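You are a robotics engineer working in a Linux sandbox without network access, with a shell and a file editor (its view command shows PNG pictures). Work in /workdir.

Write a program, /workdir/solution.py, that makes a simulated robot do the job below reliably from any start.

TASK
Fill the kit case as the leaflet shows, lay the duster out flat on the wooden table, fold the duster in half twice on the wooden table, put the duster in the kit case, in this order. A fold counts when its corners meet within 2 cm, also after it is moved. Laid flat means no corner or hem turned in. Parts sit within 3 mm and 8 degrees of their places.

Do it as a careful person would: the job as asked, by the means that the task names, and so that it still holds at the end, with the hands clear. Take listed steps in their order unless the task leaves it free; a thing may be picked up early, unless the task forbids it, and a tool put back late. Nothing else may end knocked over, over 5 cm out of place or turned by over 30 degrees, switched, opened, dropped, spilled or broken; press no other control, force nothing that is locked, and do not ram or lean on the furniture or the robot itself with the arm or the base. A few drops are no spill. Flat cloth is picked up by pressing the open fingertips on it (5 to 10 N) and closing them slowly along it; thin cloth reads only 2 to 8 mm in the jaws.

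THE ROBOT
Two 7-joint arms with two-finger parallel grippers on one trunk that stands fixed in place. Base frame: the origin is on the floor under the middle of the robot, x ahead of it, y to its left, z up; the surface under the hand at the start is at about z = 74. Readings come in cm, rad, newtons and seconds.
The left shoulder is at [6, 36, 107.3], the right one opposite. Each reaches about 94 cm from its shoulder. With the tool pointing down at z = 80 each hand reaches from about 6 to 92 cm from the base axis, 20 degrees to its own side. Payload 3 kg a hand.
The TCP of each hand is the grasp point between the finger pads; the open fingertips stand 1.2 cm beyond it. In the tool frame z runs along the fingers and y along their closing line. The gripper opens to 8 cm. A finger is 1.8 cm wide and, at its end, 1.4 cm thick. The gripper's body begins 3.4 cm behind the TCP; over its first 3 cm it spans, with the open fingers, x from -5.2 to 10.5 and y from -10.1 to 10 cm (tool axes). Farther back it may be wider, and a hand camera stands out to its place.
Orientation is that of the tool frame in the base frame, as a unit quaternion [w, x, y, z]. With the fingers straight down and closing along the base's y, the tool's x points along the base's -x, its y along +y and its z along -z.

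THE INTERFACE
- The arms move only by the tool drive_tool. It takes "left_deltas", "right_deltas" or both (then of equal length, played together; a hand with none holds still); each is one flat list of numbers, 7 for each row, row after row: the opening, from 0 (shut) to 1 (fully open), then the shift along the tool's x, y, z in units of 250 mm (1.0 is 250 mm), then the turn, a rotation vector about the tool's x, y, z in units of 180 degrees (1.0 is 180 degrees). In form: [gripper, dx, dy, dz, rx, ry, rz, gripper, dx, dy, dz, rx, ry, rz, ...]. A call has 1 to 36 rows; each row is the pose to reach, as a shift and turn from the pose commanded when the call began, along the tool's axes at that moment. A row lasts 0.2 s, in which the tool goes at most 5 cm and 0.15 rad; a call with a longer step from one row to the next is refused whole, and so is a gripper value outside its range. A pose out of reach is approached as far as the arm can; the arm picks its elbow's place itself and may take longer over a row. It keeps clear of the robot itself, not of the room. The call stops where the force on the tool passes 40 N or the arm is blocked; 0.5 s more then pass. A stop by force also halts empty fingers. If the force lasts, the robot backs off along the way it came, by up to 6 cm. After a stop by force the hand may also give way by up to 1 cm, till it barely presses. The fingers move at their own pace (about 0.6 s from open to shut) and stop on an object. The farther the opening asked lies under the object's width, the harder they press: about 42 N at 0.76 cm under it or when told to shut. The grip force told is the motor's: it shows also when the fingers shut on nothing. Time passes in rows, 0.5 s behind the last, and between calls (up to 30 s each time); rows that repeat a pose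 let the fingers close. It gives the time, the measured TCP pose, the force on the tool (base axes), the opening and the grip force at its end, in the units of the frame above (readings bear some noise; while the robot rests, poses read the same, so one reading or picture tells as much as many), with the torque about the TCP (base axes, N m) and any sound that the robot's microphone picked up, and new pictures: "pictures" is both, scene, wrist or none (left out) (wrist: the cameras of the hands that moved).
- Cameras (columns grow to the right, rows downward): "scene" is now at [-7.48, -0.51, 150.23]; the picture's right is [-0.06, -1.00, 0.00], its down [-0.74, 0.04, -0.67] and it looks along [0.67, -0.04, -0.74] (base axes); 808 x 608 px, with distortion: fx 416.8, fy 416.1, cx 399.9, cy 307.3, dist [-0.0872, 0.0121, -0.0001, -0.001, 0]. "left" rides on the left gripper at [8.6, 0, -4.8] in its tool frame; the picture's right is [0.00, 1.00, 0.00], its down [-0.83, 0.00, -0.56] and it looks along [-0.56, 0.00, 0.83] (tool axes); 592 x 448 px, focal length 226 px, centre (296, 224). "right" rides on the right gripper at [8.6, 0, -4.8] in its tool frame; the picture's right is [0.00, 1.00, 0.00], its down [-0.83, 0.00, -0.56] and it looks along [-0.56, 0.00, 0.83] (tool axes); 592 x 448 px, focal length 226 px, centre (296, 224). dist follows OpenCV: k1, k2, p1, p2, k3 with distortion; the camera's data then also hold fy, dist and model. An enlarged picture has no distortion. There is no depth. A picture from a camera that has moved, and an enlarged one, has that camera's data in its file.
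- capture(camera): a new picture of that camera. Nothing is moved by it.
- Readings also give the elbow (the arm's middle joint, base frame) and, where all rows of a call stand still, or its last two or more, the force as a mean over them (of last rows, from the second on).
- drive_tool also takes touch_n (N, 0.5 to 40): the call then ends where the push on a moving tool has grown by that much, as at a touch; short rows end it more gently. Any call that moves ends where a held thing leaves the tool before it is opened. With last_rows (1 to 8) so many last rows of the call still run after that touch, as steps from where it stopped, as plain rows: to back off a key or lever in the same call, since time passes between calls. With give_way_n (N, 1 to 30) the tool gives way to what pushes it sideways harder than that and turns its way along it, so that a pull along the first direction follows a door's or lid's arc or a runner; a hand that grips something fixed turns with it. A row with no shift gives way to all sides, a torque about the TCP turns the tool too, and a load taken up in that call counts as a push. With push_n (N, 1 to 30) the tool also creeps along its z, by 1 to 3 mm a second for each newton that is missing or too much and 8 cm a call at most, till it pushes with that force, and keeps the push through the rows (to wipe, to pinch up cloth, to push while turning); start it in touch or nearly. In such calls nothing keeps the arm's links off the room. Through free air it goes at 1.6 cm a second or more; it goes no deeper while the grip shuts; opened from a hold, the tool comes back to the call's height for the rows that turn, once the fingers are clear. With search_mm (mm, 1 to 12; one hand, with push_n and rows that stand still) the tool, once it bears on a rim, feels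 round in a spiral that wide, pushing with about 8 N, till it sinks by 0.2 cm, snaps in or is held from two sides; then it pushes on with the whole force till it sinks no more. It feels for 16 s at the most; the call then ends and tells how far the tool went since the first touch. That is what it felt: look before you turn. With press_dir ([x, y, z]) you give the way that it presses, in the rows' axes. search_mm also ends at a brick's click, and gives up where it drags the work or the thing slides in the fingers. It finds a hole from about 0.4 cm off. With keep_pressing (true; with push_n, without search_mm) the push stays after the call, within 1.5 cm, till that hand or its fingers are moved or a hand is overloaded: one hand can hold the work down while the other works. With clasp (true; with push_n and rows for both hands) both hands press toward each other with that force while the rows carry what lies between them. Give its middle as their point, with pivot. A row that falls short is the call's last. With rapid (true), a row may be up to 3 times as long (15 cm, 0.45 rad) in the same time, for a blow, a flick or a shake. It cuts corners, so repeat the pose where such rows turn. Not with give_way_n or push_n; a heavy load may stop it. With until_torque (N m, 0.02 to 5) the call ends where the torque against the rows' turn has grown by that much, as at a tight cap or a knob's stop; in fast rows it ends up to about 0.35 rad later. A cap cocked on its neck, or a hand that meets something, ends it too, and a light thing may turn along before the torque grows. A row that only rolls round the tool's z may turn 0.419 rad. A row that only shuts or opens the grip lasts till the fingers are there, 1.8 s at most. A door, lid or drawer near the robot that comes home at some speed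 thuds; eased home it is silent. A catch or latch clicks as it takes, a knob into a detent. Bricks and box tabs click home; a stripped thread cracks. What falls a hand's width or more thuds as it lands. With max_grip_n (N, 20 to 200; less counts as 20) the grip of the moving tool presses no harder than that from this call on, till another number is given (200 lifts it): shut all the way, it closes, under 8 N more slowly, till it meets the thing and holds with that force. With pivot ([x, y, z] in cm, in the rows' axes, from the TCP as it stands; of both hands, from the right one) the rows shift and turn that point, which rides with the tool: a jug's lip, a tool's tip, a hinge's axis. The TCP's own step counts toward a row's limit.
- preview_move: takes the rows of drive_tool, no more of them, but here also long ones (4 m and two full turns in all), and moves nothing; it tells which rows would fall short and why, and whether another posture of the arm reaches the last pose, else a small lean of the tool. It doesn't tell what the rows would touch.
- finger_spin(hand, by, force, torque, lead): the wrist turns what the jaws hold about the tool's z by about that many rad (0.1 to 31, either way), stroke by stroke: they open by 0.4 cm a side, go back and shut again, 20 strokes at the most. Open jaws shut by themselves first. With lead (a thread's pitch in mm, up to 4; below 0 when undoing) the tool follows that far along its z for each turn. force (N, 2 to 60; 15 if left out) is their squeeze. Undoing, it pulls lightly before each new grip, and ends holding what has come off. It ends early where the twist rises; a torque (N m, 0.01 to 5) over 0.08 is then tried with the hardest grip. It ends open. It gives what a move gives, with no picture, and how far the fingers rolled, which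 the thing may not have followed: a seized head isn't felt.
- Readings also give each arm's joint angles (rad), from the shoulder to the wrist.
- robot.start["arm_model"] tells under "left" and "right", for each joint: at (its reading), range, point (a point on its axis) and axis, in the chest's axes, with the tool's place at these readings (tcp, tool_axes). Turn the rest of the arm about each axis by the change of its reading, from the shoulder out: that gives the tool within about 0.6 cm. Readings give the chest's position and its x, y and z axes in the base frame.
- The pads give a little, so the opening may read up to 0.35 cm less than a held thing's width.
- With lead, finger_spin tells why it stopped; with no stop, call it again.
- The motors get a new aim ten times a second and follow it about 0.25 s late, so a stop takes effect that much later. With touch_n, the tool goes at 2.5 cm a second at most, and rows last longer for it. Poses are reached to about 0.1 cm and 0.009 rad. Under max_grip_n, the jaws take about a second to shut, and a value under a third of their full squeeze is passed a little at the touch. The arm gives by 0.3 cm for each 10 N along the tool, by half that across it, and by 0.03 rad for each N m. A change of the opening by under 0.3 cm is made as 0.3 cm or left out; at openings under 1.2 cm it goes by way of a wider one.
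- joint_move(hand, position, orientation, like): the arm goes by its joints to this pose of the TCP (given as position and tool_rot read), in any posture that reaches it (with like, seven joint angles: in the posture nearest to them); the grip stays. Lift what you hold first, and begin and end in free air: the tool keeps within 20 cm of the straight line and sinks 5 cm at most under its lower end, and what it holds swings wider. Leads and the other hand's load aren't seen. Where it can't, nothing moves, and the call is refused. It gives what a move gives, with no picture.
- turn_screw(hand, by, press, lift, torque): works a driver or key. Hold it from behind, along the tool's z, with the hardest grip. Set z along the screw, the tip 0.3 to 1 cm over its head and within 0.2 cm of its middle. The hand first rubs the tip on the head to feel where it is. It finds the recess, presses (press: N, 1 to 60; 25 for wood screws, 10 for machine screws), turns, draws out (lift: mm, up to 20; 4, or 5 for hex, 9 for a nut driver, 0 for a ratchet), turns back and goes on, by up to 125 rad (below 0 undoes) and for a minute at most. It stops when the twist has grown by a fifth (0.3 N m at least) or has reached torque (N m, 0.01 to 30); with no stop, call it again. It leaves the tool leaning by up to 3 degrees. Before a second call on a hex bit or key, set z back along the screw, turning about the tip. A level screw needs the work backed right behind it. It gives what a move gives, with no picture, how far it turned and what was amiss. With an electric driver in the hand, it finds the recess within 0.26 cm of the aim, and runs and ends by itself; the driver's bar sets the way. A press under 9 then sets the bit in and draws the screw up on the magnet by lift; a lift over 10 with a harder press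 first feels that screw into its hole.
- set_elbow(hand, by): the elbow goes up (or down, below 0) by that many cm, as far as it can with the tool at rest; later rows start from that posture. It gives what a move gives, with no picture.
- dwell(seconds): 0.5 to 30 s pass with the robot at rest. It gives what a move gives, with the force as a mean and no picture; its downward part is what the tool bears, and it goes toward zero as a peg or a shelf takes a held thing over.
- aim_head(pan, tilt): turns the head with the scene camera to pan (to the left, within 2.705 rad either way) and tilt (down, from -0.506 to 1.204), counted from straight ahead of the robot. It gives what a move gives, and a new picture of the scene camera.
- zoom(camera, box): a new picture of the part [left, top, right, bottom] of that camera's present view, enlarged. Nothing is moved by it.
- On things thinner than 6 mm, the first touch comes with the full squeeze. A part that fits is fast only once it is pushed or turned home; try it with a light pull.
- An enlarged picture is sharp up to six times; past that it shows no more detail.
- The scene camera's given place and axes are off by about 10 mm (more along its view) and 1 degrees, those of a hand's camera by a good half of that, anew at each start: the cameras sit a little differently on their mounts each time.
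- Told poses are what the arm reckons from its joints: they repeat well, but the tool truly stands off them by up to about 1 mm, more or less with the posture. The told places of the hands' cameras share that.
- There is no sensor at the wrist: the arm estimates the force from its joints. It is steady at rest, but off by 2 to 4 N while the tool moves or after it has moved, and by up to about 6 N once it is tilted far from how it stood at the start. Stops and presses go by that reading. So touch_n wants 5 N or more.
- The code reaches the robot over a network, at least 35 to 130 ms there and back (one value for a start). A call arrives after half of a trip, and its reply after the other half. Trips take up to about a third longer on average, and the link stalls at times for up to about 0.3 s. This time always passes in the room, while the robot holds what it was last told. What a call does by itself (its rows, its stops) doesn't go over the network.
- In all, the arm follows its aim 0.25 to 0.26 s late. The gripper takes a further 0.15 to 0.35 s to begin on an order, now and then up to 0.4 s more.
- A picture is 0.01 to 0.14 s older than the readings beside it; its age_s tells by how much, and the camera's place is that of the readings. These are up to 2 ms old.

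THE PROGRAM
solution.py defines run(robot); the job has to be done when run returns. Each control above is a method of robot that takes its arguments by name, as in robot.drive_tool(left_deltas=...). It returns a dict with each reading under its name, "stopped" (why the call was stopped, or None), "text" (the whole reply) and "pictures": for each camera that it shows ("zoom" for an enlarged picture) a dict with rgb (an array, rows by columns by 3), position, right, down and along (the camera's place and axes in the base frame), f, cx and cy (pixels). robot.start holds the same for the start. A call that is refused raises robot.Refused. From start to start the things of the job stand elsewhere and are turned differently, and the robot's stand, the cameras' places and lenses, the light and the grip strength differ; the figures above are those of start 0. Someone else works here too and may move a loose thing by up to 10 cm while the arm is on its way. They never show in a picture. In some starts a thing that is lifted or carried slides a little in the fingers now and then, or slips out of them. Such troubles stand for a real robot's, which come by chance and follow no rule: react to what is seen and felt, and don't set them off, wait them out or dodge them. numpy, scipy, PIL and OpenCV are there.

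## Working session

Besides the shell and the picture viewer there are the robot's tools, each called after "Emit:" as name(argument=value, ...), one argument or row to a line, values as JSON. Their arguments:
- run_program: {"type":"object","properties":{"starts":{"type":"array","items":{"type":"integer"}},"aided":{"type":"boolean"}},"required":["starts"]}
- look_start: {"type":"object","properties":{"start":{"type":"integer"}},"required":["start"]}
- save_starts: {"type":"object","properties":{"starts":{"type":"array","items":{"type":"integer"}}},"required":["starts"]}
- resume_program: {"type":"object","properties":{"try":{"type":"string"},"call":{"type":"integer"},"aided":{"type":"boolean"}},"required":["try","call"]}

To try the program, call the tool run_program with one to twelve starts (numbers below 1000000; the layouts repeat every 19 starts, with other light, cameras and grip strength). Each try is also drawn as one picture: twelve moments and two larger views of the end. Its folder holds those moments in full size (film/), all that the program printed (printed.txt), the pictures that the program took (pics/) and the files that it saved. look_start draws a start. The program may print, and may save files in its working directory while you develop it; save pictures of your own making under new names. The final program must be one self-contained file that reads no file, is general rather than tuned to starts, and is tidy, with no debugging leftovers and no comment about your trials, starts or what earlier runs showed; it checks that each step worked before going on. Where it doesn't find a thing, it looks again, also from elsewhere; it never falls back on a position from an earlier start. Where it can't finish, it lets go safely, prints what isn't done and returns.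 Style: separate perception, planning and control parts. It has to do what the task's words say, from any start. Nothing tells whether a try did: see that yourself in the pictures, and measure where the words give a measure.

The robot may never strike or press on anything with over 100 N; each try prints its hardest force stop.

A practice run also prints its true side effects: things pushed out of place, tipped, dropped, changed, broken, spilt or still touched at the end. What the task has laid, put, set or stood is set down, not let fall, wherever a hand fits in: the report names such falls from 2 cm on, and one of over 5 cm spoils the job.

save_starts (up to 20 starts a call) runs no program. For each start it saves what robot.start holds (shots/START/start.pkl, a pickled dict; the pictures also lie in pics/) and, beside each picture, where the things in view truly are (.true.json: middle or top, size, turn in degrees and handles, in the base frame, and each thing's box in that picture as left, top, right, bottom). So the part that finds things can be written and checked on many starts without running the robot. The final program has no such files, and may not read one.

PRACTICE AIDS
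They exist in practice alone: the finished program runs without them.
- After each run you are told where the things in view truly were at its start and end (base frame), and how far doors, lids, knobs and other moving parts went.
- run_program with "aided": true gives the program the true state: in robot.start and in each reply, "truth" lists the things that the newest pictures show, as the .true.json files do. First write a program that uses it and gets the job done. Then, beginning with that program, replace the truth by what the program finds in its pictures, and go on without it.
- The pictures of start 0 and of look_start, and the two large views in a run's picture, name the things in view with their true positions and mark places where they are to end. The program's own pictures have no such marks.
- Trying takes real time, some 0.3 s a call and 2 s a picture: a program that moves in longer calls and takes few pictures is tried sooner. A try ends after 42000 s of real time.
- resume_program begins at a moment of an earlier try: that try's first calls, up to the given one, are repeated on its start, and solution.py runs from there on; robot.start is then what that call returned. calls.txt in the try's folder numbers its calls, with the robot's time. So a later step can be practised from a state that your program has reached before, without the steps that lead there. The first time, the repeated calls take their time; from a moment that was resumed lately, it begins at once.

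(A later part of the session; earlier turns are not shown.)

```bash
cd /workdir && cat dev/spy.py dev/work.py dev/f2.py dev/build.sh
```

```text
# ---------------------------------------------------------------- development harness
import pickle, os, traceback
LOG = open('log.txt', 'a')
def log(*a):
    print(*a, file=LOG); LOG.flush()
np.set_printoptions(precision=2, suppress=True, linewidth=220)
TRUTH = {}
class Spy:
    def __init__(s, robot):
        s.robot = robot; s.start = robot.start; s.Refused = robot.Refused; s.n = 0; s.time = 0; s.note(robot.start)
    def note(s, rep):
        for t in rep.get('truth') or []:
            TRUTH[t['name'] + ('_top' if 'top' in t else '')] = t
    def __getattr__(s, name):
        def call(**k):
            rep = getattr(s.robot, name)(**k); s.n += 1; s.note(rep); s.time = rep.get('time', s.time)
            if name == 'drive_tool':
                H = [h for h in HANDS if h + '_deltas' in k]
                opt = {a: b for a, b in k.items() if not a.endswith('_deltas') and a != 'pictures'}
                extra = [l for l in rep['text'].split('\n') if 'short' in l or 'heard' in l or 'sound' in l or 'search' in l or 'first touch' in l]
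                log(f"   #{s.n} t={rep['time']} r{len(k[H[0] + '_deltas']) // 7}", opt or '', ' | '.join(
                    f"{h[0]} {np.array(rep[h + '_position'])} a={Pose.read(rep, h).angles.round().astype(int)} F={np.array(rep[h + '_ft_force']).round().astype(int)} w={rep[h + '_gripper_width']}" for h in H),
                    ('STOP ' + rep['stopped'][8:100]) if rep['stopped'] else '', *[e[:200] for e in extra])
            return rep
        return call

COUNT = [0]
def show_sheet(work, sheet, plan, tag):
    t = TRUTH.get('duster'); COUNT[0] += 1
    im = np.clip(plan.rgb[..., ::-1], 0, 255).astype(np.uint8)[::-1, ::-1].copy()
    def px(p): return (int(im.shape[1] - 1 - (p[1] - plan.low[1]) / plan.cell), int(im.shape[0] - 1 - (p[0] - plan.low[0]) / plan.cell))
    if sheet.found:
        for tip in sheet.tips: cv2.circle(im, px(tip.place), 3, (0, 255, 255), -1)
    if t:
        for k, p in enumerate(t['own_corners']):
            cv2.circle(im, px(p), 4, (0, 0, 255), 1); cv2.putText(im, str(k), px(p), 0, .5, (0, 0, 255), 1)
    c = px((work.table.front + 21, sheet.middle[1] if sheet.found else work.lane)); R = int(26 / plan.cell)
    work.shown = (im, px, c, R, f'top_{COUNT[0]:02d}_{tag}.jpg'); mark(work)
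    log('LOOK', COUNT[0], tag, 't', work.arms.readings['time'], 'call', work.arms.robot.n, 'area', round(sheet.area), 'short', sheet.found and round(shortfall(sheet), 1), t and (t['own_corners'], t['lies_open'], t['top_z']))
def mark(work, *poses):
    im, px, c, R, name = work.shown
    for p in poses: cv2.line(im, px(p.place([0, -2, 0])), px(p.place([0, 2, 0])), (0, 255, 0), 2)
    cv2.imwrite(name, cv2.getRectSubPix(im, (2 * R, 2 * R), (float(c[0]), float(c[1]))))
def keep(name, thing):
    pickle.dump(thing, open(name + '.pkl', 'wb'))
def raw(p): return dict(rgb=np.clip(p.rgb, 0, 255).astype(np.uint8), position=p.position, axes=p.axes, f=p.f, centre=p.centre)
class Logged(DusterWork):
    tag = 'x'
    def plan(s, picture, *a):
        s.last_picture = picture; s.last_plan = super().plan(picture, *a); return s.last_plan
    def look(s):
        sheet = super().look(); show_sheet(s, sheet, s.last_plan, s.tag)
        keep(f'look{COUNT[0]:02d}', dict(picture=raw(s.last_picture), truth=TRUTH.get('duster'), table=vars(s.table), tag=s.tag))
        log('  hems', [(round(float(c), 1), a.place.round(1).tolist(), b.place.round(1).tolist()) for c, a, b in hems(sheet)[:3]])
        return sheet
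    def pinch(s, pinches, *a, **k):
        mark(s, *[p.pose for p in pinches.values()]); ok = super().pinch(pinches, *a, **k)
        log('PINCH', s.tag, a, {h: s.arms.width(h) for h in pinches}); return ok
    def drag_out(s, sheet):
        s.tag = 'drag'; return super().drag_out(sheet)
    def spread(s, sheet, a, b, hem):
        s.tag = 'hem' if hem else 'aq'; return super().spread(sheet, a, b, hem)

def mismatch():
    c = np.array(TRUTH['duster']['own_corners'])[:, :2]
    return np.array([[dist(a, b) for b in c] for a in c])[np.triu_indices(4, 1)].round(1)
def variant_rng(robot):
    return np.random.default_rng(int(robot.start['pictures']['scene']['rgb'][::37, ::41].astype(int).sum()))
class Work(Logged):
    good = 0
    def is_flat(s, sheet):
        s.good += sheet.area > 1000
        return s.good >= 2 or (COUNT[0] >= 7 and sheet.area > 900)
    def wanted_closing(s, a, b):
        u = b.place - a.place
        return bearing(u) + V['skew'] * np.sign(perp(u) @ a.inward)
    def wipe(s, hands, way):
        a = s.arms; a.jaws(hands, 3.0)
        a.move({h: a.pose(h).shifted(way * 4.5 + UP * .2) for h in hands}, step=1); a.rise(hands, 82)

def run(robot):
    robot = Spy(robot); place = Workplace(robot); place.survey(); arms = place.arms
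    global V
    rng = variant_rng(robot)
    V = dict(skew=int(rng.choice([0, 30])), rows=int(rng.choice([4, 8])), grip=int(rng.choice([0, 25])), wipe=int(rng.integers(2)))
    log('VARIANT', V, 'table', place.table.front, place.table.leaflet.ravel())
    w = Work(place); w.ROWS = V['rows']; w.GRIP = dict(max_grip_n=V['grip']) if V['grip'] else {}
    front, lane = place.table.front, w.lane
    sheet = w.lay_flat()
    Q = sheet.quadrilateral(); mids = {'right': (Q[0] + Q[3]) / 2, 'left': (Q[1] + Q[2]) / 2}; u = unit(mids['left'] - mids['right'])
    P = {h: Pinch(Pose(at(mids[h] - SIDE[h] * u * 1.3, PINCH_Z), bearing(u) - 90 - SIDE[h] * 90)) for h in HANDS}
    w.tag = 'fold1'
    if not w.pinch(P): return
    pair = Pair({h: arms.pose(h) for h in HANDS}); tz = PINCH_Z + 14.5
    steps = [pair.poses(pair.middle, tz - 3, turn=pair.turn), pair.poses(pair.middle, tz + 1.5, turn=pair.turn)] + [pair.poses((front + x, lane), z) for x, z in ((25, tz + 1.5), (24.5, tz), (21.5, tz - 2), (7, PINCH_Z + .3))]
    arms.move(as_paths(steps[:3]), step=2); robot.capture(camera='scene'); arms.move(as_paths(steps[3:]), step=1.5)
    w.wipe(HANDS, np.array([-1., 0, 0]))
    sheet = w.look(); log('FOLD1', V, mismatch())
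    Q = sheet.quadrilateral(); u = unit(Q[1] + Q[2] - Q[0] - Q[3]); c = Q.mean(0)
    arms.move({'left': place.park('left')})
    w.tag = 'fold2'; p = Pose(at(c, PINCH_Z), bearing(u) - 90)
    if not w.pinch({'right': Pinch(p, 0, 5.0)}, 8): return
    tz = PINCH_Z + 14.2; x = front + 15
    arms.move({'right': [p.raised_to(tz + 2), Pose((x, lane - 8, tz + 2))]}, step=2); robot.capture(camera='scene')
    end = Pose((x, lane + 10, PINCH_Z + .5))
    arms.move({'right': [Pose((x, lane - 7.5, tz)), Pose((x, lane - 4.5, tz - 2)), end]}, step=1.5)
    if V['wipe']: w.wipe(['right'], np.array([0, 1., 0]))
    else: w.release(['right'], 4)
    sheet = w.look(); log('FOLD2', V, mismatch())
    Q = sheet.quadrilateral(); e = (Q[1] + Q[2]) / 2
    arms.move({'left': place.park('left')}); w.tag = 'carry'
    p = Pose(at(e - [0, 1.8], PINCH_Z)) if V['wipe'] else end.raised_to(PINCH_Z)
    if not w.pinch({'right': Pinch(p, 0, 5.0)}, 7): return
    T = place.case.place(TRAY_MIDDLE, TRAY_Z); tz += .4
    arms.move({'right': [p.raised_to(tz + 2), p.raised_to(102), Pose((T[0] + 4, T[1], 102), 90), Pose((T[0] + 8.7, T[1], tz + 4), 90)]}, step=2.5); robot.capture(camera='scene')
    arms.move({'right': [Pose((T[0] + 8.7, T[1], tz + 1), 90), Pose((T[0] + 8.2, T[1], tz), 90), Pose((T[0] + 6, T[1], tz - 1.7), 90), Pose((T[0] - 6.5, T[1], PINCH_Z + .9), 90)]}, step=1.2)
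    w.release(['right'], 2.5)
    arms.move({'right': Pose((T[0] - 2, T[1], 100), 0, 20)}, opening=8); pic = w.eyes.look('right')
    plan = w.plan(pic, 74.8); show_sheet(w, Sheet(plan, .3), plan, 'tray'); keep('tray', dict(picture=raw(pic), truth=TRUTH.get('duster'))); log('TRAY', V, mismatch())
    arms.move({'right': Pose((front + 15, -14, 100)), 'left': Pose((front + 15, 14, 100))})
    for d in (1, 2, 3, 4):
        log('SPAN', 28 - 2 * d, robot.preview_move(left_deltas=[1, 0, -d / 25, 0, 0, 0, 0], right_deltas=[1, 0, d / 25, 0, 0, 0, 0])['text'][:150].replace('\n', ' '))
#!/bin/bash
# build.sh tail.py... : the program's parts plus the harness and an experiment
cd /workdir; cat src/*.py dev/spy.py "$@" > solution.py; python3 -m py_compile solution.py && wc -l solution.py
```

Emit:
run_program(
  starts=[0,1,2,3,5,7,9,11,15,16,17,18],
  aided=true,
)

```text
start 0: the program ran to its end; ended at 319 s after 133 calls; force stops 0; side effects: duster is still touched; picture: runs/010_start0/film.png
truly, at the start (base frame, cm): contact fluid bottle middle [50.6, -56.9, 78.3], turned -3.0 degrees; swab tube middle [69.2, -50.6, 78.3], turned 2.0 degrees; polish tin middle [42.2, -56.1, 76.8], turned 97.0 degrees; dust brush middle [64.4, -53.1, 77.8], turned -86.0 degrees; cleaning cartridge middle [83.7, -44.5, 77.3], turned -151.0 degrees; duster middle [63.3, 26.4, 76.1], its own corners [[58.1, 19.7, 74.2], [51.3, 28.1, 74.8], [67.1, 22.5, 79.4], [64.8, 20.5, 74.1]], 21% lying open; wooden table top [70.0, -6.5, 74.0], turned 90.0 degrees; kit case top [50.7, -34.0, 74.4], turned 90.0 degrees; leaflet middle [87.5, -15.6, 87.3], turned -93.0 degrees; kit case middle [55.0, -34.0, 76.0], turned -90.0 degrees
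truly, at the end (base frame, cm): contact fluid bottle middle [50.6, -56.9, 78.3], turned -3.0 degrees; swab tube middle [69.2, -50.6, 78.3], turned 2.0 degrees; polish tin middle [42.2, -56.1, 76.8], turned 97.0 degrees; dust brush middle [64.4, -53.1, 77.8], turned -86.0 degrees; cleaning cartridge middle [83.7, -44.5, 77.3], turned -151.0 degrees; duster middle [51.4, 2.7, 74.2], its own corners [[66.2, -13.8, 74.1], [67.2, 19.3, 74.3], [35.9, 18.7, 74.4], [39.7, -10.5, 74.1]], 92% lying open; wooden table top [70.0, -6.5, 74.0], turned 90.0 degrees; kit case top [50.7, -34.0, 74.4], turned 90.0 degrees; kit case middle [55.0, -34.0, 76.0], turned -90.0 degrees; leaflet middle [87.5, -15.6, 87.3], turned -93.0 degrees; grey supply plug middle [56.0, 60.9, 74.6], turned 180.0 degrees; grey supply plug middle [66.0, 58.9, 74.6], turned 180.0 degrees

start 1: the program ran to its end; ended at 434 s after 190 calls; force stops 0; side effects: none; picture: runs/010_start1/film.png
truly, at the start (base frame, cm): contact fluid bottle middle [61.5, -61.2, 78.3], turned -57.0 degrees; swab tube middle [52.5, -67.8, 78.3], turned -130.0 degrees; polish tin middle [45.0, -66.7, 76.8], turned 165.0 degrees; dust brush middle [52.0, -62.2, 77.8], turned -112.0 degrees; cleaning cartridge middle [63.4, -66.7, 77.3], turned -12.0 degrees; duster middle [62.5, 19.4, 76.2], its own corners [[62.4, 13.8, 74.1], [51.6, 16.0, 74.1], [65.2, 17.0, 79.5], [71.6, 14.5, 74.1]], 21% lying open; wooden table top [70.0, -16.5, 74.0], turned 90.0 degrees; kit case top [50.7, -44.0, 74.4], turned 90.0 degrees
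truly, at the end (base frame, cm): contact fluid bottle middle [61.5, -61.2, 78.3], turned -57.0 degrees; dust brush middle [52.0, -62.2, 77.8], turned -112.0 degrees; cleaning cartridge middle [63.4, -66.7, 77.3], turned -12.0 degrees; duster middle [52.9, -45.6, 76.5], its own corners [[54.6, -41.6, 74.5], [58.9, -52.4, 74.5], [50.2, -54.4, 75.1], [55.6, -39.4, 75.0]], 22% lying open; wooden table top [70.0, -16.5, 74.0], turned 90.0 degrees; kit case top [50.7, -44.0, 74.4], turned 90.0 degrees; kit case middle [55.0, -44.0, 76.0], turned -90.0 degrees; leaflet middle [85.7, -35.5, 87.3], turned -83.0 degrees

start 2: the program ran to its end; ended at 446 s after 195 calls; force stops 0; side effects: none; picture: runs/010_start2/film.png
truly, at the start (base frame, cm): contact fluid bottle middle [45.0, -57.0, 78.3], turned -132.0 degrees; swab tube middle [70.4, -60.9, 78.3], turned -67.0 degrees; polish tin middle [76.8, -51.9, 76.8], turned -117.0 degrees; dust brush middle [58.1, -61.4, 77.8], turned -55.0 degrees; cleaning cartridge middle [45.8, -64.0, 77.3], turned -150.0 degrees; duster middle [53.9, 13.9, 76.3], its own corners [[52.9, 7.3, 74.1], [42.3, 11.8, 74.1], [56.3, 11.0, 80.0], [65.8, 10.7, 74.1]], 21% lying open; wooden table top [65.0, -11.5, 74.0], turned 90.0 degrees; kit case top [45.7, -39.0, 74.4], turned 90.0 degrees; leaflet middle [78.6, -15.1, 87.3], turned -84.0 degrees; kit case middle [50.0, -39.0, 76.0], turned -90.0 degrees
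truly, at the end (base frame, cm): contact fluid bottle middle [45.0, -57.0, 78.3], turned -132.0 degrees; swab tube middle [70.4, -60.9, 78.3], turned -67.0 degrees; polish tin middle [76.8, -51.9, 76.8], turned -117.0 degrees; dust brush middle [58.1, -61.4, 77.8], turned -55.0 degrees; cleaning cartridge middle [45.8, -64.0, 77.3], turned -150.0 degrees; duster middle [44.9, -39.1, 75.4], its own corners [[49.3, -30.1, 74.5], [47.4, -36.4, 74.5], [55.2, -34.0, 74.5], [52.2, -33.7, 75.8]], 26% lying open; wooden table top [65.0, -11.5, 74.0], turned 90.0 degrees; kit case top [45.7, -39.0, 74.4], turned 90.0 degrees; kit case middle [50.0, -39.0, 76.0], turned -90.0 degrees; leaflet middle [78.6, -15.1, 87.3], turned -84.0 degrees

start 3: the program ran to its end; ended at 302 s after 144 calls; force stops 0; side effects: none; picture: runs/010_start3/film.png
truly, at the start (base frame, cm): contact fluid bottle middle [63.5, -51.5, 78.3], turned -150.0 degrees; swab tube middle [58.4, -43.5, 78.3], turned -45.0 degrees; polish tin middle [91.9, -31.8, 76.8], turned -74.0 degrees; dust brush middle [57.1, -49.9, 77.8], turned -62.0 degrees; cleaning cartridge middle [48.5, -53.0, 77.3], turned 149.0 degrees; duster middle [61.0, 26.1, 76.1], its own corners [[58.7, 19.7, 74.1], [49.6, 27.2, 74.1], [65.3, 23.2, 79.4], [67.6, 18.2, 74.1]], 22% lying open; wooden table top [75.0, -1.5, 74.0], turned 90.0 degrees; kit case top [55.7, -29.0, 74.4], turned 90.0 degrees; kit case middle [60.0, -29.0, 76.0], turned -90.0 degrees
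truly, at the end (base frame, cm): contact fluid bottle middle [63.5, -51.5, 78.3], turned -150.0 degrees; swab tube middle [58.4, -43.5, 78.3], turned -45.0 degrees; polish tin middle [91.9, -31.8, 76.8], turned -74.0 degrees; dust brush middle [57.1, -49.9, 77.8], turned -62.0 degrees; cleaning cartridge middle [48.5, -53.0, 77.3], turned 149.0 degrees; duster middle [55.3, -29.8, 76.0], its own corners [[64.4, -25.3, 74.5], [60.3, -15.8, 77.3], [58.6, -26.6, 76.9], [56.7, -25.6, 76.1]], 24% lying open; wooden table top [75.0, -1.5, 74.0], turned 90.0 degrees; kit case top [55.7, -29.0, 74.4], turned 90.0 degrees; kit case middle [60.0, -29.0, 76.0], turned -90.0 degrees; leaflet middle [91.2, -0.5, 87.3], turned -102.0 degrees

start 5: the program ran to its end; ended at 234 s after 103 calls; force stops 0; side effects: duster is still touched; picture: runs/010_start5/film.png
truly, at the start (base frame, cm): contact fluid bottle middle [42.9, -75.0, 78.3], turned 29.0 degrees; swab tube middle [37.5, -67.2, 78.3], turned -101.0 degrees; polish tin middle [79.7, -67.6, 76.8], turned -94.0 degrees; dust brush middle [48.9, -69.4, 77.8], turned -101.0 degrees; cleaning cartridge middle [69.4, -71.5, 77.3], turned -70.0 degrees; duster middle [59.5, 15.6, 76.4], its own corners [[56.2, 10.4, 74.1], [48.2, 18.0, 74.1], [62.5, 12.9, 80.1], [63.0, 8.5, 74.1]], 20% lying open; wooden table top [65.0, -21.5, 74.0], turned 90.0 degrees; kit case top [45.7, -49.0, 74.4], turned 90.0 degrees
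truly, at the end (base frame, cm): contact fluid bottle middle [42.9, -75.0, 78.3], turned 29.0 degrees; swab tube middle [37.5, -67.2, 78.3], turned -101.0 degrees; polish tin middle [79.7, -67.6, 76.8], turned -94.0 degrees; dust brush middle [48.9, -69.4, 77.8], turned -101.0 degrees; cleaning cartridge middle [69.4, -71.5, 77.3], turned -70.0 degrees; duster middle [48.0, 1.2, 74.3], its own corners [[34.0, -17.4, 74.1], [31.4, 15.4, 74.8], [60.1, 20.0, 74.1], [66.0, -12.0, 74.3]], 93% lying open; wooden table top [65.0, -21.5, 74.0], turned 90.0 degrees; kit case top [45.7, -49.0, 74.4], turned 90.0 degrees; grey supply plug middle [51.0, 45.9, 74.6], turned -180.0 degrees; grey supply plug middle [61.0, 43.9, 74.6], turned -180.0 degrees; kit case middle [50.0, -49.0, 76.0], turned -90.0 degrees; leaflet middle [83.0, -36.6, 87.3], turned -74.0 degrees; white phono plug middle [56.0, 55.0, 74.6], turned -180.0 degrees; red phono plug middle [46.0, 59.0, 74.6], turned -180.0 degrees

start 7: the program ran to its end; ended at 204 s after 95 calls; force stops 0; side effects: duster is still touched; picture: runs/010_start7/film.png
truly, at the start (base frame, cm): contact fluid bottle middle [87.7, -38.9, 78.3], turned 146.0 degrees; swab tube middle [84.2, -49.2, 78.3], turned 1.0 degrees; polish tin middle [84.4, -56.4, 76.8], turned 124.0 degrees; dust brush middle [65.5, -50.1, 77.8], turned -85.0 degrees; cleaning cartridge middle [68.4, -58.9, 77.3], turned -150.0 degrees; duster middle [76.7, 29.7, 76.1], its own corners [[73.7, 25.4, 74.1], [65.5, 32.1, 74.1], [76.0, 27.1, 79.3], [83.0, 18.0, 74.1]], 24% lying open; wooden table top [80.0, -6.5, 74.0], turned 90.0 degrees; kit case top [60.7, -34.0, 74.4], turned 90.0 degrees; kit case middle [65.0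, -34.0, 76.0], turned -90.0 degrees
truly, at the end (base frame, cm): contact fluid bottle middle [87.7, -38.9, 78.3], turned 146.0 degrees; swab tube middle [84.2, -49.2, 78.3], turned 1.0 degrees; polish tin middle [84.4, -56.4, 76.8], turned 124.0 degrees; dust brush middle [65.5, -50.1, 77.8], turned -85.0 degrees; cleaning cartridge middle [68.4, -58.9, 77.3], turned -150.0 degrees; duster middle [62.2, 3.9, 74.3], its own corners [[47.1, -13.0, 74.8], [46.9, 19.3, 74.6], [75.6, 21.1, 74.2], [73.3, -6.7, 74.1]], 91% lying open; wooden table top [80.0, -6.5, 74.0], turned 90.0 degrees; kit case top [60.7, -34.0, 74.4], turned 90.0 degrees; kit case middle [65.0, -34.0, 76.0], turned -90.0 degrees; leaflet middle [99.6, -8.0, 87.3], turned -87.0 degrees; grey supply plug middle [66.0, 60.9, 74.6], turned -180.0 degrees; grey supply plug middle [76.0, 58.9, 74.6], turned -180.0 degrees

start 9: the program ran to its end; ended at 269 s after 126 calls; force stops 0; side effects: none; picture: runs/010_start9/film.png
truly, at the start (base frame, cm): contact fluid bottle middle [84.0, -58.7, 78.3], turned 156.0 degrees; swab tube middle [80.0, -47.0, 78.3], turned -41.0 degrees; polish tin middle [80.8, -40.2, 76.8], turned -7.0 degrees; dust brush middle [71.0, -48.4, 77.8], turned -66.0 degrees; cleaning cartridge middle [54.0, -55.4, 77.3], turned 122.0 degrees; duster middle [62.0, 27.8, 76.2], its own corners [[60.0, 21.7, 74.1], [50.9, 27.5, 74.5], [62.5, 25.3, 80.5], [67.3, 19.5, 74.1]], 22% lying open; wooden table top [75.0, -6.5, 74.0], turned 90.0 degrees; kit case top [55.7, -34.0, 74.4], turned 90.0 degrees; kit case middle [60.0, -34.0, 76.0], turned -90.0 degrees
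truly, at the end (base frame, cm): contact fluid bottle middle [84.0, -58.7, 78.3], turned 156.0 degrees; swab tube middle [80.0, -47.0, 78.3], turned -41.0 degrees; polish tin middle [80.8, -40.2, 76.8], turned -7.0 degrees; dust brush middle [71.0, -48.4, 77.8], turned -66.0 degrees; cleaning cartridge middle [54.0, -55.4, 77.3], turned 122.0 degrees; duster middle [56.8, -35.7, 76.1], its own corners [[63.0, -27.4, 74.5], [57.2, -40.7, 74.5], [61.0, -40.9, 74.5], [63.8, -30.2, 74.8]], 23% lying open; wooden table top [75.0, -6.5, 74.0], turned 90.0 degrees; kit case top [55.7, -34.0, 74.4], turned 90.0 degrees; kit case middle [60.0, -34.0, 76.0], turned -90.0 degrees

start 11: the program ran to its end; ended at 361 s after 155 calls; force stops 0; side effects: none; picture: runs/010_start11/film.png
truly, at the start (base frame, cm): contact fluid bottle middle [50.0, -56.3, 78.3], turned -64.0 degrees; swab tube middle [40.6, -53.7, 78.3], turned 161.0 degrees; polish tin middle [63.2, -63.5, 76.8], turned -124.0 degrees; dust brush middle [66.8, -57.5, 77.8], turned -114.0 degrees; cleaning cartridge middle [79.5, -50.5, 77.3], turned -37.0 degrees; duster middle [67.7, 25.0, 76.2], its own corners [[64.9, 20.2, 74.1], [55.4, 24.3, 74.1], [70.9, 22.7, 79.2], [75.3, 18.9, 74.1]], 23% lying open; wooden table top [70.0, -11.5, 74.0], turned 90.0 degrees; kit case top [50.7, -39.0, 74.4], turned 90.0 degrees; leaflet middle [88.3, -10.4, 87.3], turned -82.0 degrees
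truly, at the end (base frame, cm): contact fluid bottle middle [50.0, -56.3, 78.3], turned -64.0 degrees; swab tube middle [40.6, -53.7, 78.3], turned 161.0 degrees; polish tin middle [63.2, -63.5, 76.8], turned -124.0 degrees; dust brush middle [66.8, -57.5, 77.8], turned -114.0 degrees; cleaning cartridge middle [79.5, -50.5, 77.3], turned -37.0 degrees; duster middle [52.7, -40.0, 76.4], its own corners [[55.0, -32.2, 74.7], [55.2, -33.2, 74.5], [55.4, -47.3, 74.5], [50.7, -46.3, 74.5]], 22% lying open; wooden table top [70.0, -11.5, 74.0], turned 90.0 degrees; kit case top [50.7, -39.0, 74.4], turned 90.0 degrees; kit case middle [55.0, -39.0, 76.0], turned -90.0 degrees; leaflet middle [88.3, -10.4, 87.3], turned -82.0 degrees

start 15: the program ran to its end; ended at 282 s after 124 calls; force stops 0; side effects: none; picture: runs/010_start15/film.png
truly, at the start (base frame, cm): contact fluid bottle middle [69.9, -41.8, 78.3], turned 125.0 degrees; swab tube middle [64.2, -39.6, 78.3], turned 54.0 degrees; polish tin middle [51.5, -57.0, 76.8], turned -15.0 degrees; dust brush middle [43.1, -51.0, 77.8], turned -65.0 degrees; cleaning cartridge middle [33.4, -51.1, 77.3], turned -24.0 degrees; duster middle [54.4, 27.2, 76.1], its own corners [[51.0, 23.1, 74.1], [42.4, 29.6, 74.1], [59.0, 24.9, 78.6], [62.6, 19.3, 74.1]], 23% lying open; wooden table top [60.0, -6.5, 74.0], turned 90.0 degrees; kit case top [40.7, -34.0, 74.4], turned 90.0 degrees; leaflet middle [75.6, -5.7, 87.3], turned -80.0 degrees; kit case middle [45.0, -34.0, 76.0], turned -90.0 degrees
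truly, at the end (base frame, cm): contact fluid bottle middle [69.9, -41.8, 78.3], turned 125.0 degrees; swab tube middle [64.2, -39.6, 78.3], turned 54.0 degrees; polish tin middle [51.5, -57.0, 76.8], turned -15.0 degrees; dust brush middle [43.1, -51.0, 77.8], turned -65.0 degrees; cleaning cartridge middle [33.4, -51.1, 77.3], turned -24.0 degrees; duster middle [40.7, -33.6, 75.2], its own corners [[48.9, -26.2, 74.5], [45.8, -26.3, 74.5], [46.1, -23.6, 74.8], [48.4, -26.9, 75.7]], 26% lying open; wooden table top [60.0, -6.5, 74.0], turned 90.0 degrees; kit case top [40.7, -34.0, 74.4], turned 90.0 degrees; kit case middle [45.0, -34.0, 76.0], turned -90.0 degrees; grey supply plug middle [46.0, 60.9, 74.6], turned -180.0 degrees

start 16: the program ran to its end; ended at 263 s after 123 calls; force stops 0; side effects: none; picture: runs/010_start16/film.png
truly, at the start (base frame, cm): contact fluid bottle middle [83.6, -40.5, 78.3], turned -100.0 degrees; swab tube middle [46.1, -43.6, 78.3], turned 40.0 degrees; polish tin middle [54.3, -47.1, 76.8], turned 168.0 degrees; dust brush middle [68.1, -48.1, 77.8], turned -103.0 degrees; cleaning cartridge middle [74.4, -47.0, 77.3], turned 115.0 degrees; duster middle [71.9, 30.1, 76.1], its own corners [[67.4, 23.7, 74.1], [60.6, 33.3, 74.2], [73.3, 26.1, 78.4], [75.6, 23.8, 74.1]], 22% lying open; wooden table top [75.0, -1.5, 74.0], turned 90.0 degrees; kit case top [55.7, -29.0, 74.4], turned 90.0 degrees; kit case middle [60.0, -29.0, 76.0], turned -90.0 degrees
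truly, at the end (base frame, cm): contact fluid bottle middle [83.6, -40.5, 78.3], turned -100.0 degrees; swab tube middle [46.1, -43.6, 78.3], turned 40.0 degrees; polish tin middle [54.3, -47.1, 76.8], turned 168.0 degrees; dust brush middle [68.1, -48.1, 77.8], turned -103.0 degrees; cleaning cartridge middle [74.4, -47.0, 77.3], turned 115.0 degrees; duster middle [55.4, -28.8, 75.5], its own corners [[64.8, -23.6, 74.7], [63.3, -22.9, 74.9], [62.6, -20.9, 74.5], [63.4, -26.3, 75.2]], 24% lying open; wooden table top [75.0, -1.5, 74.0], turned 90.0 degrees; kit case top [55.7, -29.0, 74.4], turned 90.0 degrees; kit case middle [60.0, -29.0, 76.0], turned -90.0 degrees; leaflet middle [92.0, -13.4, 87.3], turned -87.0 degrees

start 17: the program ran to its end; ended at 271 s after 127 calls; force stops 0; side effects: none; picture: runs/010_start17/film.png
truly, at the start (base frame, cm): contact fluid bottle middle [73.6, -58.9, 78.3], turned -154.0 degrees; swab tube middle [33.0, -59.4, 78.3], turned 47.0 degrees; polish tin middle [33.5, -68.2, 76.8], turned 140.0 degrees; dust brush middle [49.1, -58.5, 77.8], turned -70.0 degrees; cleaning cartridge middle [65.1, -61.2, 77.3], turned -3.0 degrees; duster middle [48.2, 10.9, 76.3], its own corners [[45.2, 5.5, 74.1], [37.6, 14.9, 74.1], [50.2, 7.6, 79.2], [53.1, 1.0, 74.5]], 20% lying open; wooden table top [60.0, -16.5, 74.0], turned 90.0 degrees; kit case top [40.7, -44.0, 74.4], turned 90.0 degrees; kit case middle [45.0, -44.0, 76.0], turned -90.0 degrees; leaflet middle [78.8, -23.6, 87.3], turned -99.0 degrees
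truly, at the end (base frame, cm): contact fluid bottle middle [73.6, -58.9, 78.3], turned -154.0 degrees; swab tube middle [33.0, -59.4, 78.3], turned 47.0 degrees; polish tin middle [33.5, -68.2, 76.8], turned 140.0 degrees; dust brush middle [49.1, -58.5, 77.8], turned -70.0 degrees; cleaning cartridge middle [65.1, -61.2, 77.3], turned -3.0 degrees; duster middle [37.7, -0.8, 74.2], its own corners [[43.9, -18.0, 74.4], [43.9, -17.6, 74.1], [46.4, 15.0, 74.1], [46.9, 15.0, 74.2]], 50% lying open; wooden table top [60.0, -16.5, 74.0], turned 90.0 degrees; kit case top [40.7, -44.0, 74.4], turned 90.0 degrees; grey supply plug middle [46.0, 50.9, 74.6], turned -180.0 degrees; grey supply plug middle [56.0, 48.9, 74.6], turned -180.0 degrees; red phono plug middle [41.0, 64.0, 74.6], turned -180.0 degrees; white phono plug middle [51.0, 60.0, 74.6], turned -180.0 degrees

start 18: the program ran to its end; ended at 302 s after 141 calls; force stops 0; side effects: none; picture: runs/010_start18/film.png
truly, at the start (base frame, cm): contact fluid bottle middle [49.8, -52.6, 78.3], turned 2.0 degrees; swab tube middle [55.3, -47.7, 78.3], turned -1.0 degrees; polish tin middle [65.5, -45.5, 76.8], turned -148.0 degrees; dust brush middle [71.5, -51.6, 77.8], turned -113.0 degrees; cleaning cartridge middle [43.4, -51.3, 77.3], turned 74.0 degrees; duster middle [71.9, 35.1, 76.4], its own corners [[70.0, 30.2, 74.4], [61.2, 33.1, 74.1], [71.1, 33.9, 79.6], [83.7, 32.9, 74.1]], 21% lying open; wooden table top [75.0, -1.5, 74.0], turned 90.0 degrees; kit case top [55.7, -29.0, 74.4], turned 90.0 degrees; kit case middle [60.0, -29.0, 76.0], turned -90.0 degrees
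truly, at the end (base frame, cm): contact fluid bottle middle [49.8, -52.6, 78.3], turned 2.0 degrees; swab tube middle [55.3, -47.7, 78.3], turned -1.0 degrees; polish tin middle [65.5, -45.5, 76.8], turned -148.0 degrees; dust brush middle [71.5, -51.6, 77.8], turned -113.0 degrees; cleaning cartridge middle [43.4, -51.3, 77.3], turned 74.0 degrees; duster middle [57.9, -30.4, 76.8], its own corners [[58.1, -22.3, 74.8], [66.1, -32.7, 74.5], [57.1, -30.2, 74.5], [60.9, -26.5, 74.5]], 19% lying open; wooden table top [75.0, -1.5, 74.0], turned 90.0 degrees; kit case top [55.7, -29.0, 74.4], turned 90.0 degrees; kit case middle [60.0, -29.0, 76.0], turned -90.0 degrees; leaflet middle [91.1, -15.2, 87.3], turned -100.0 degrees
```

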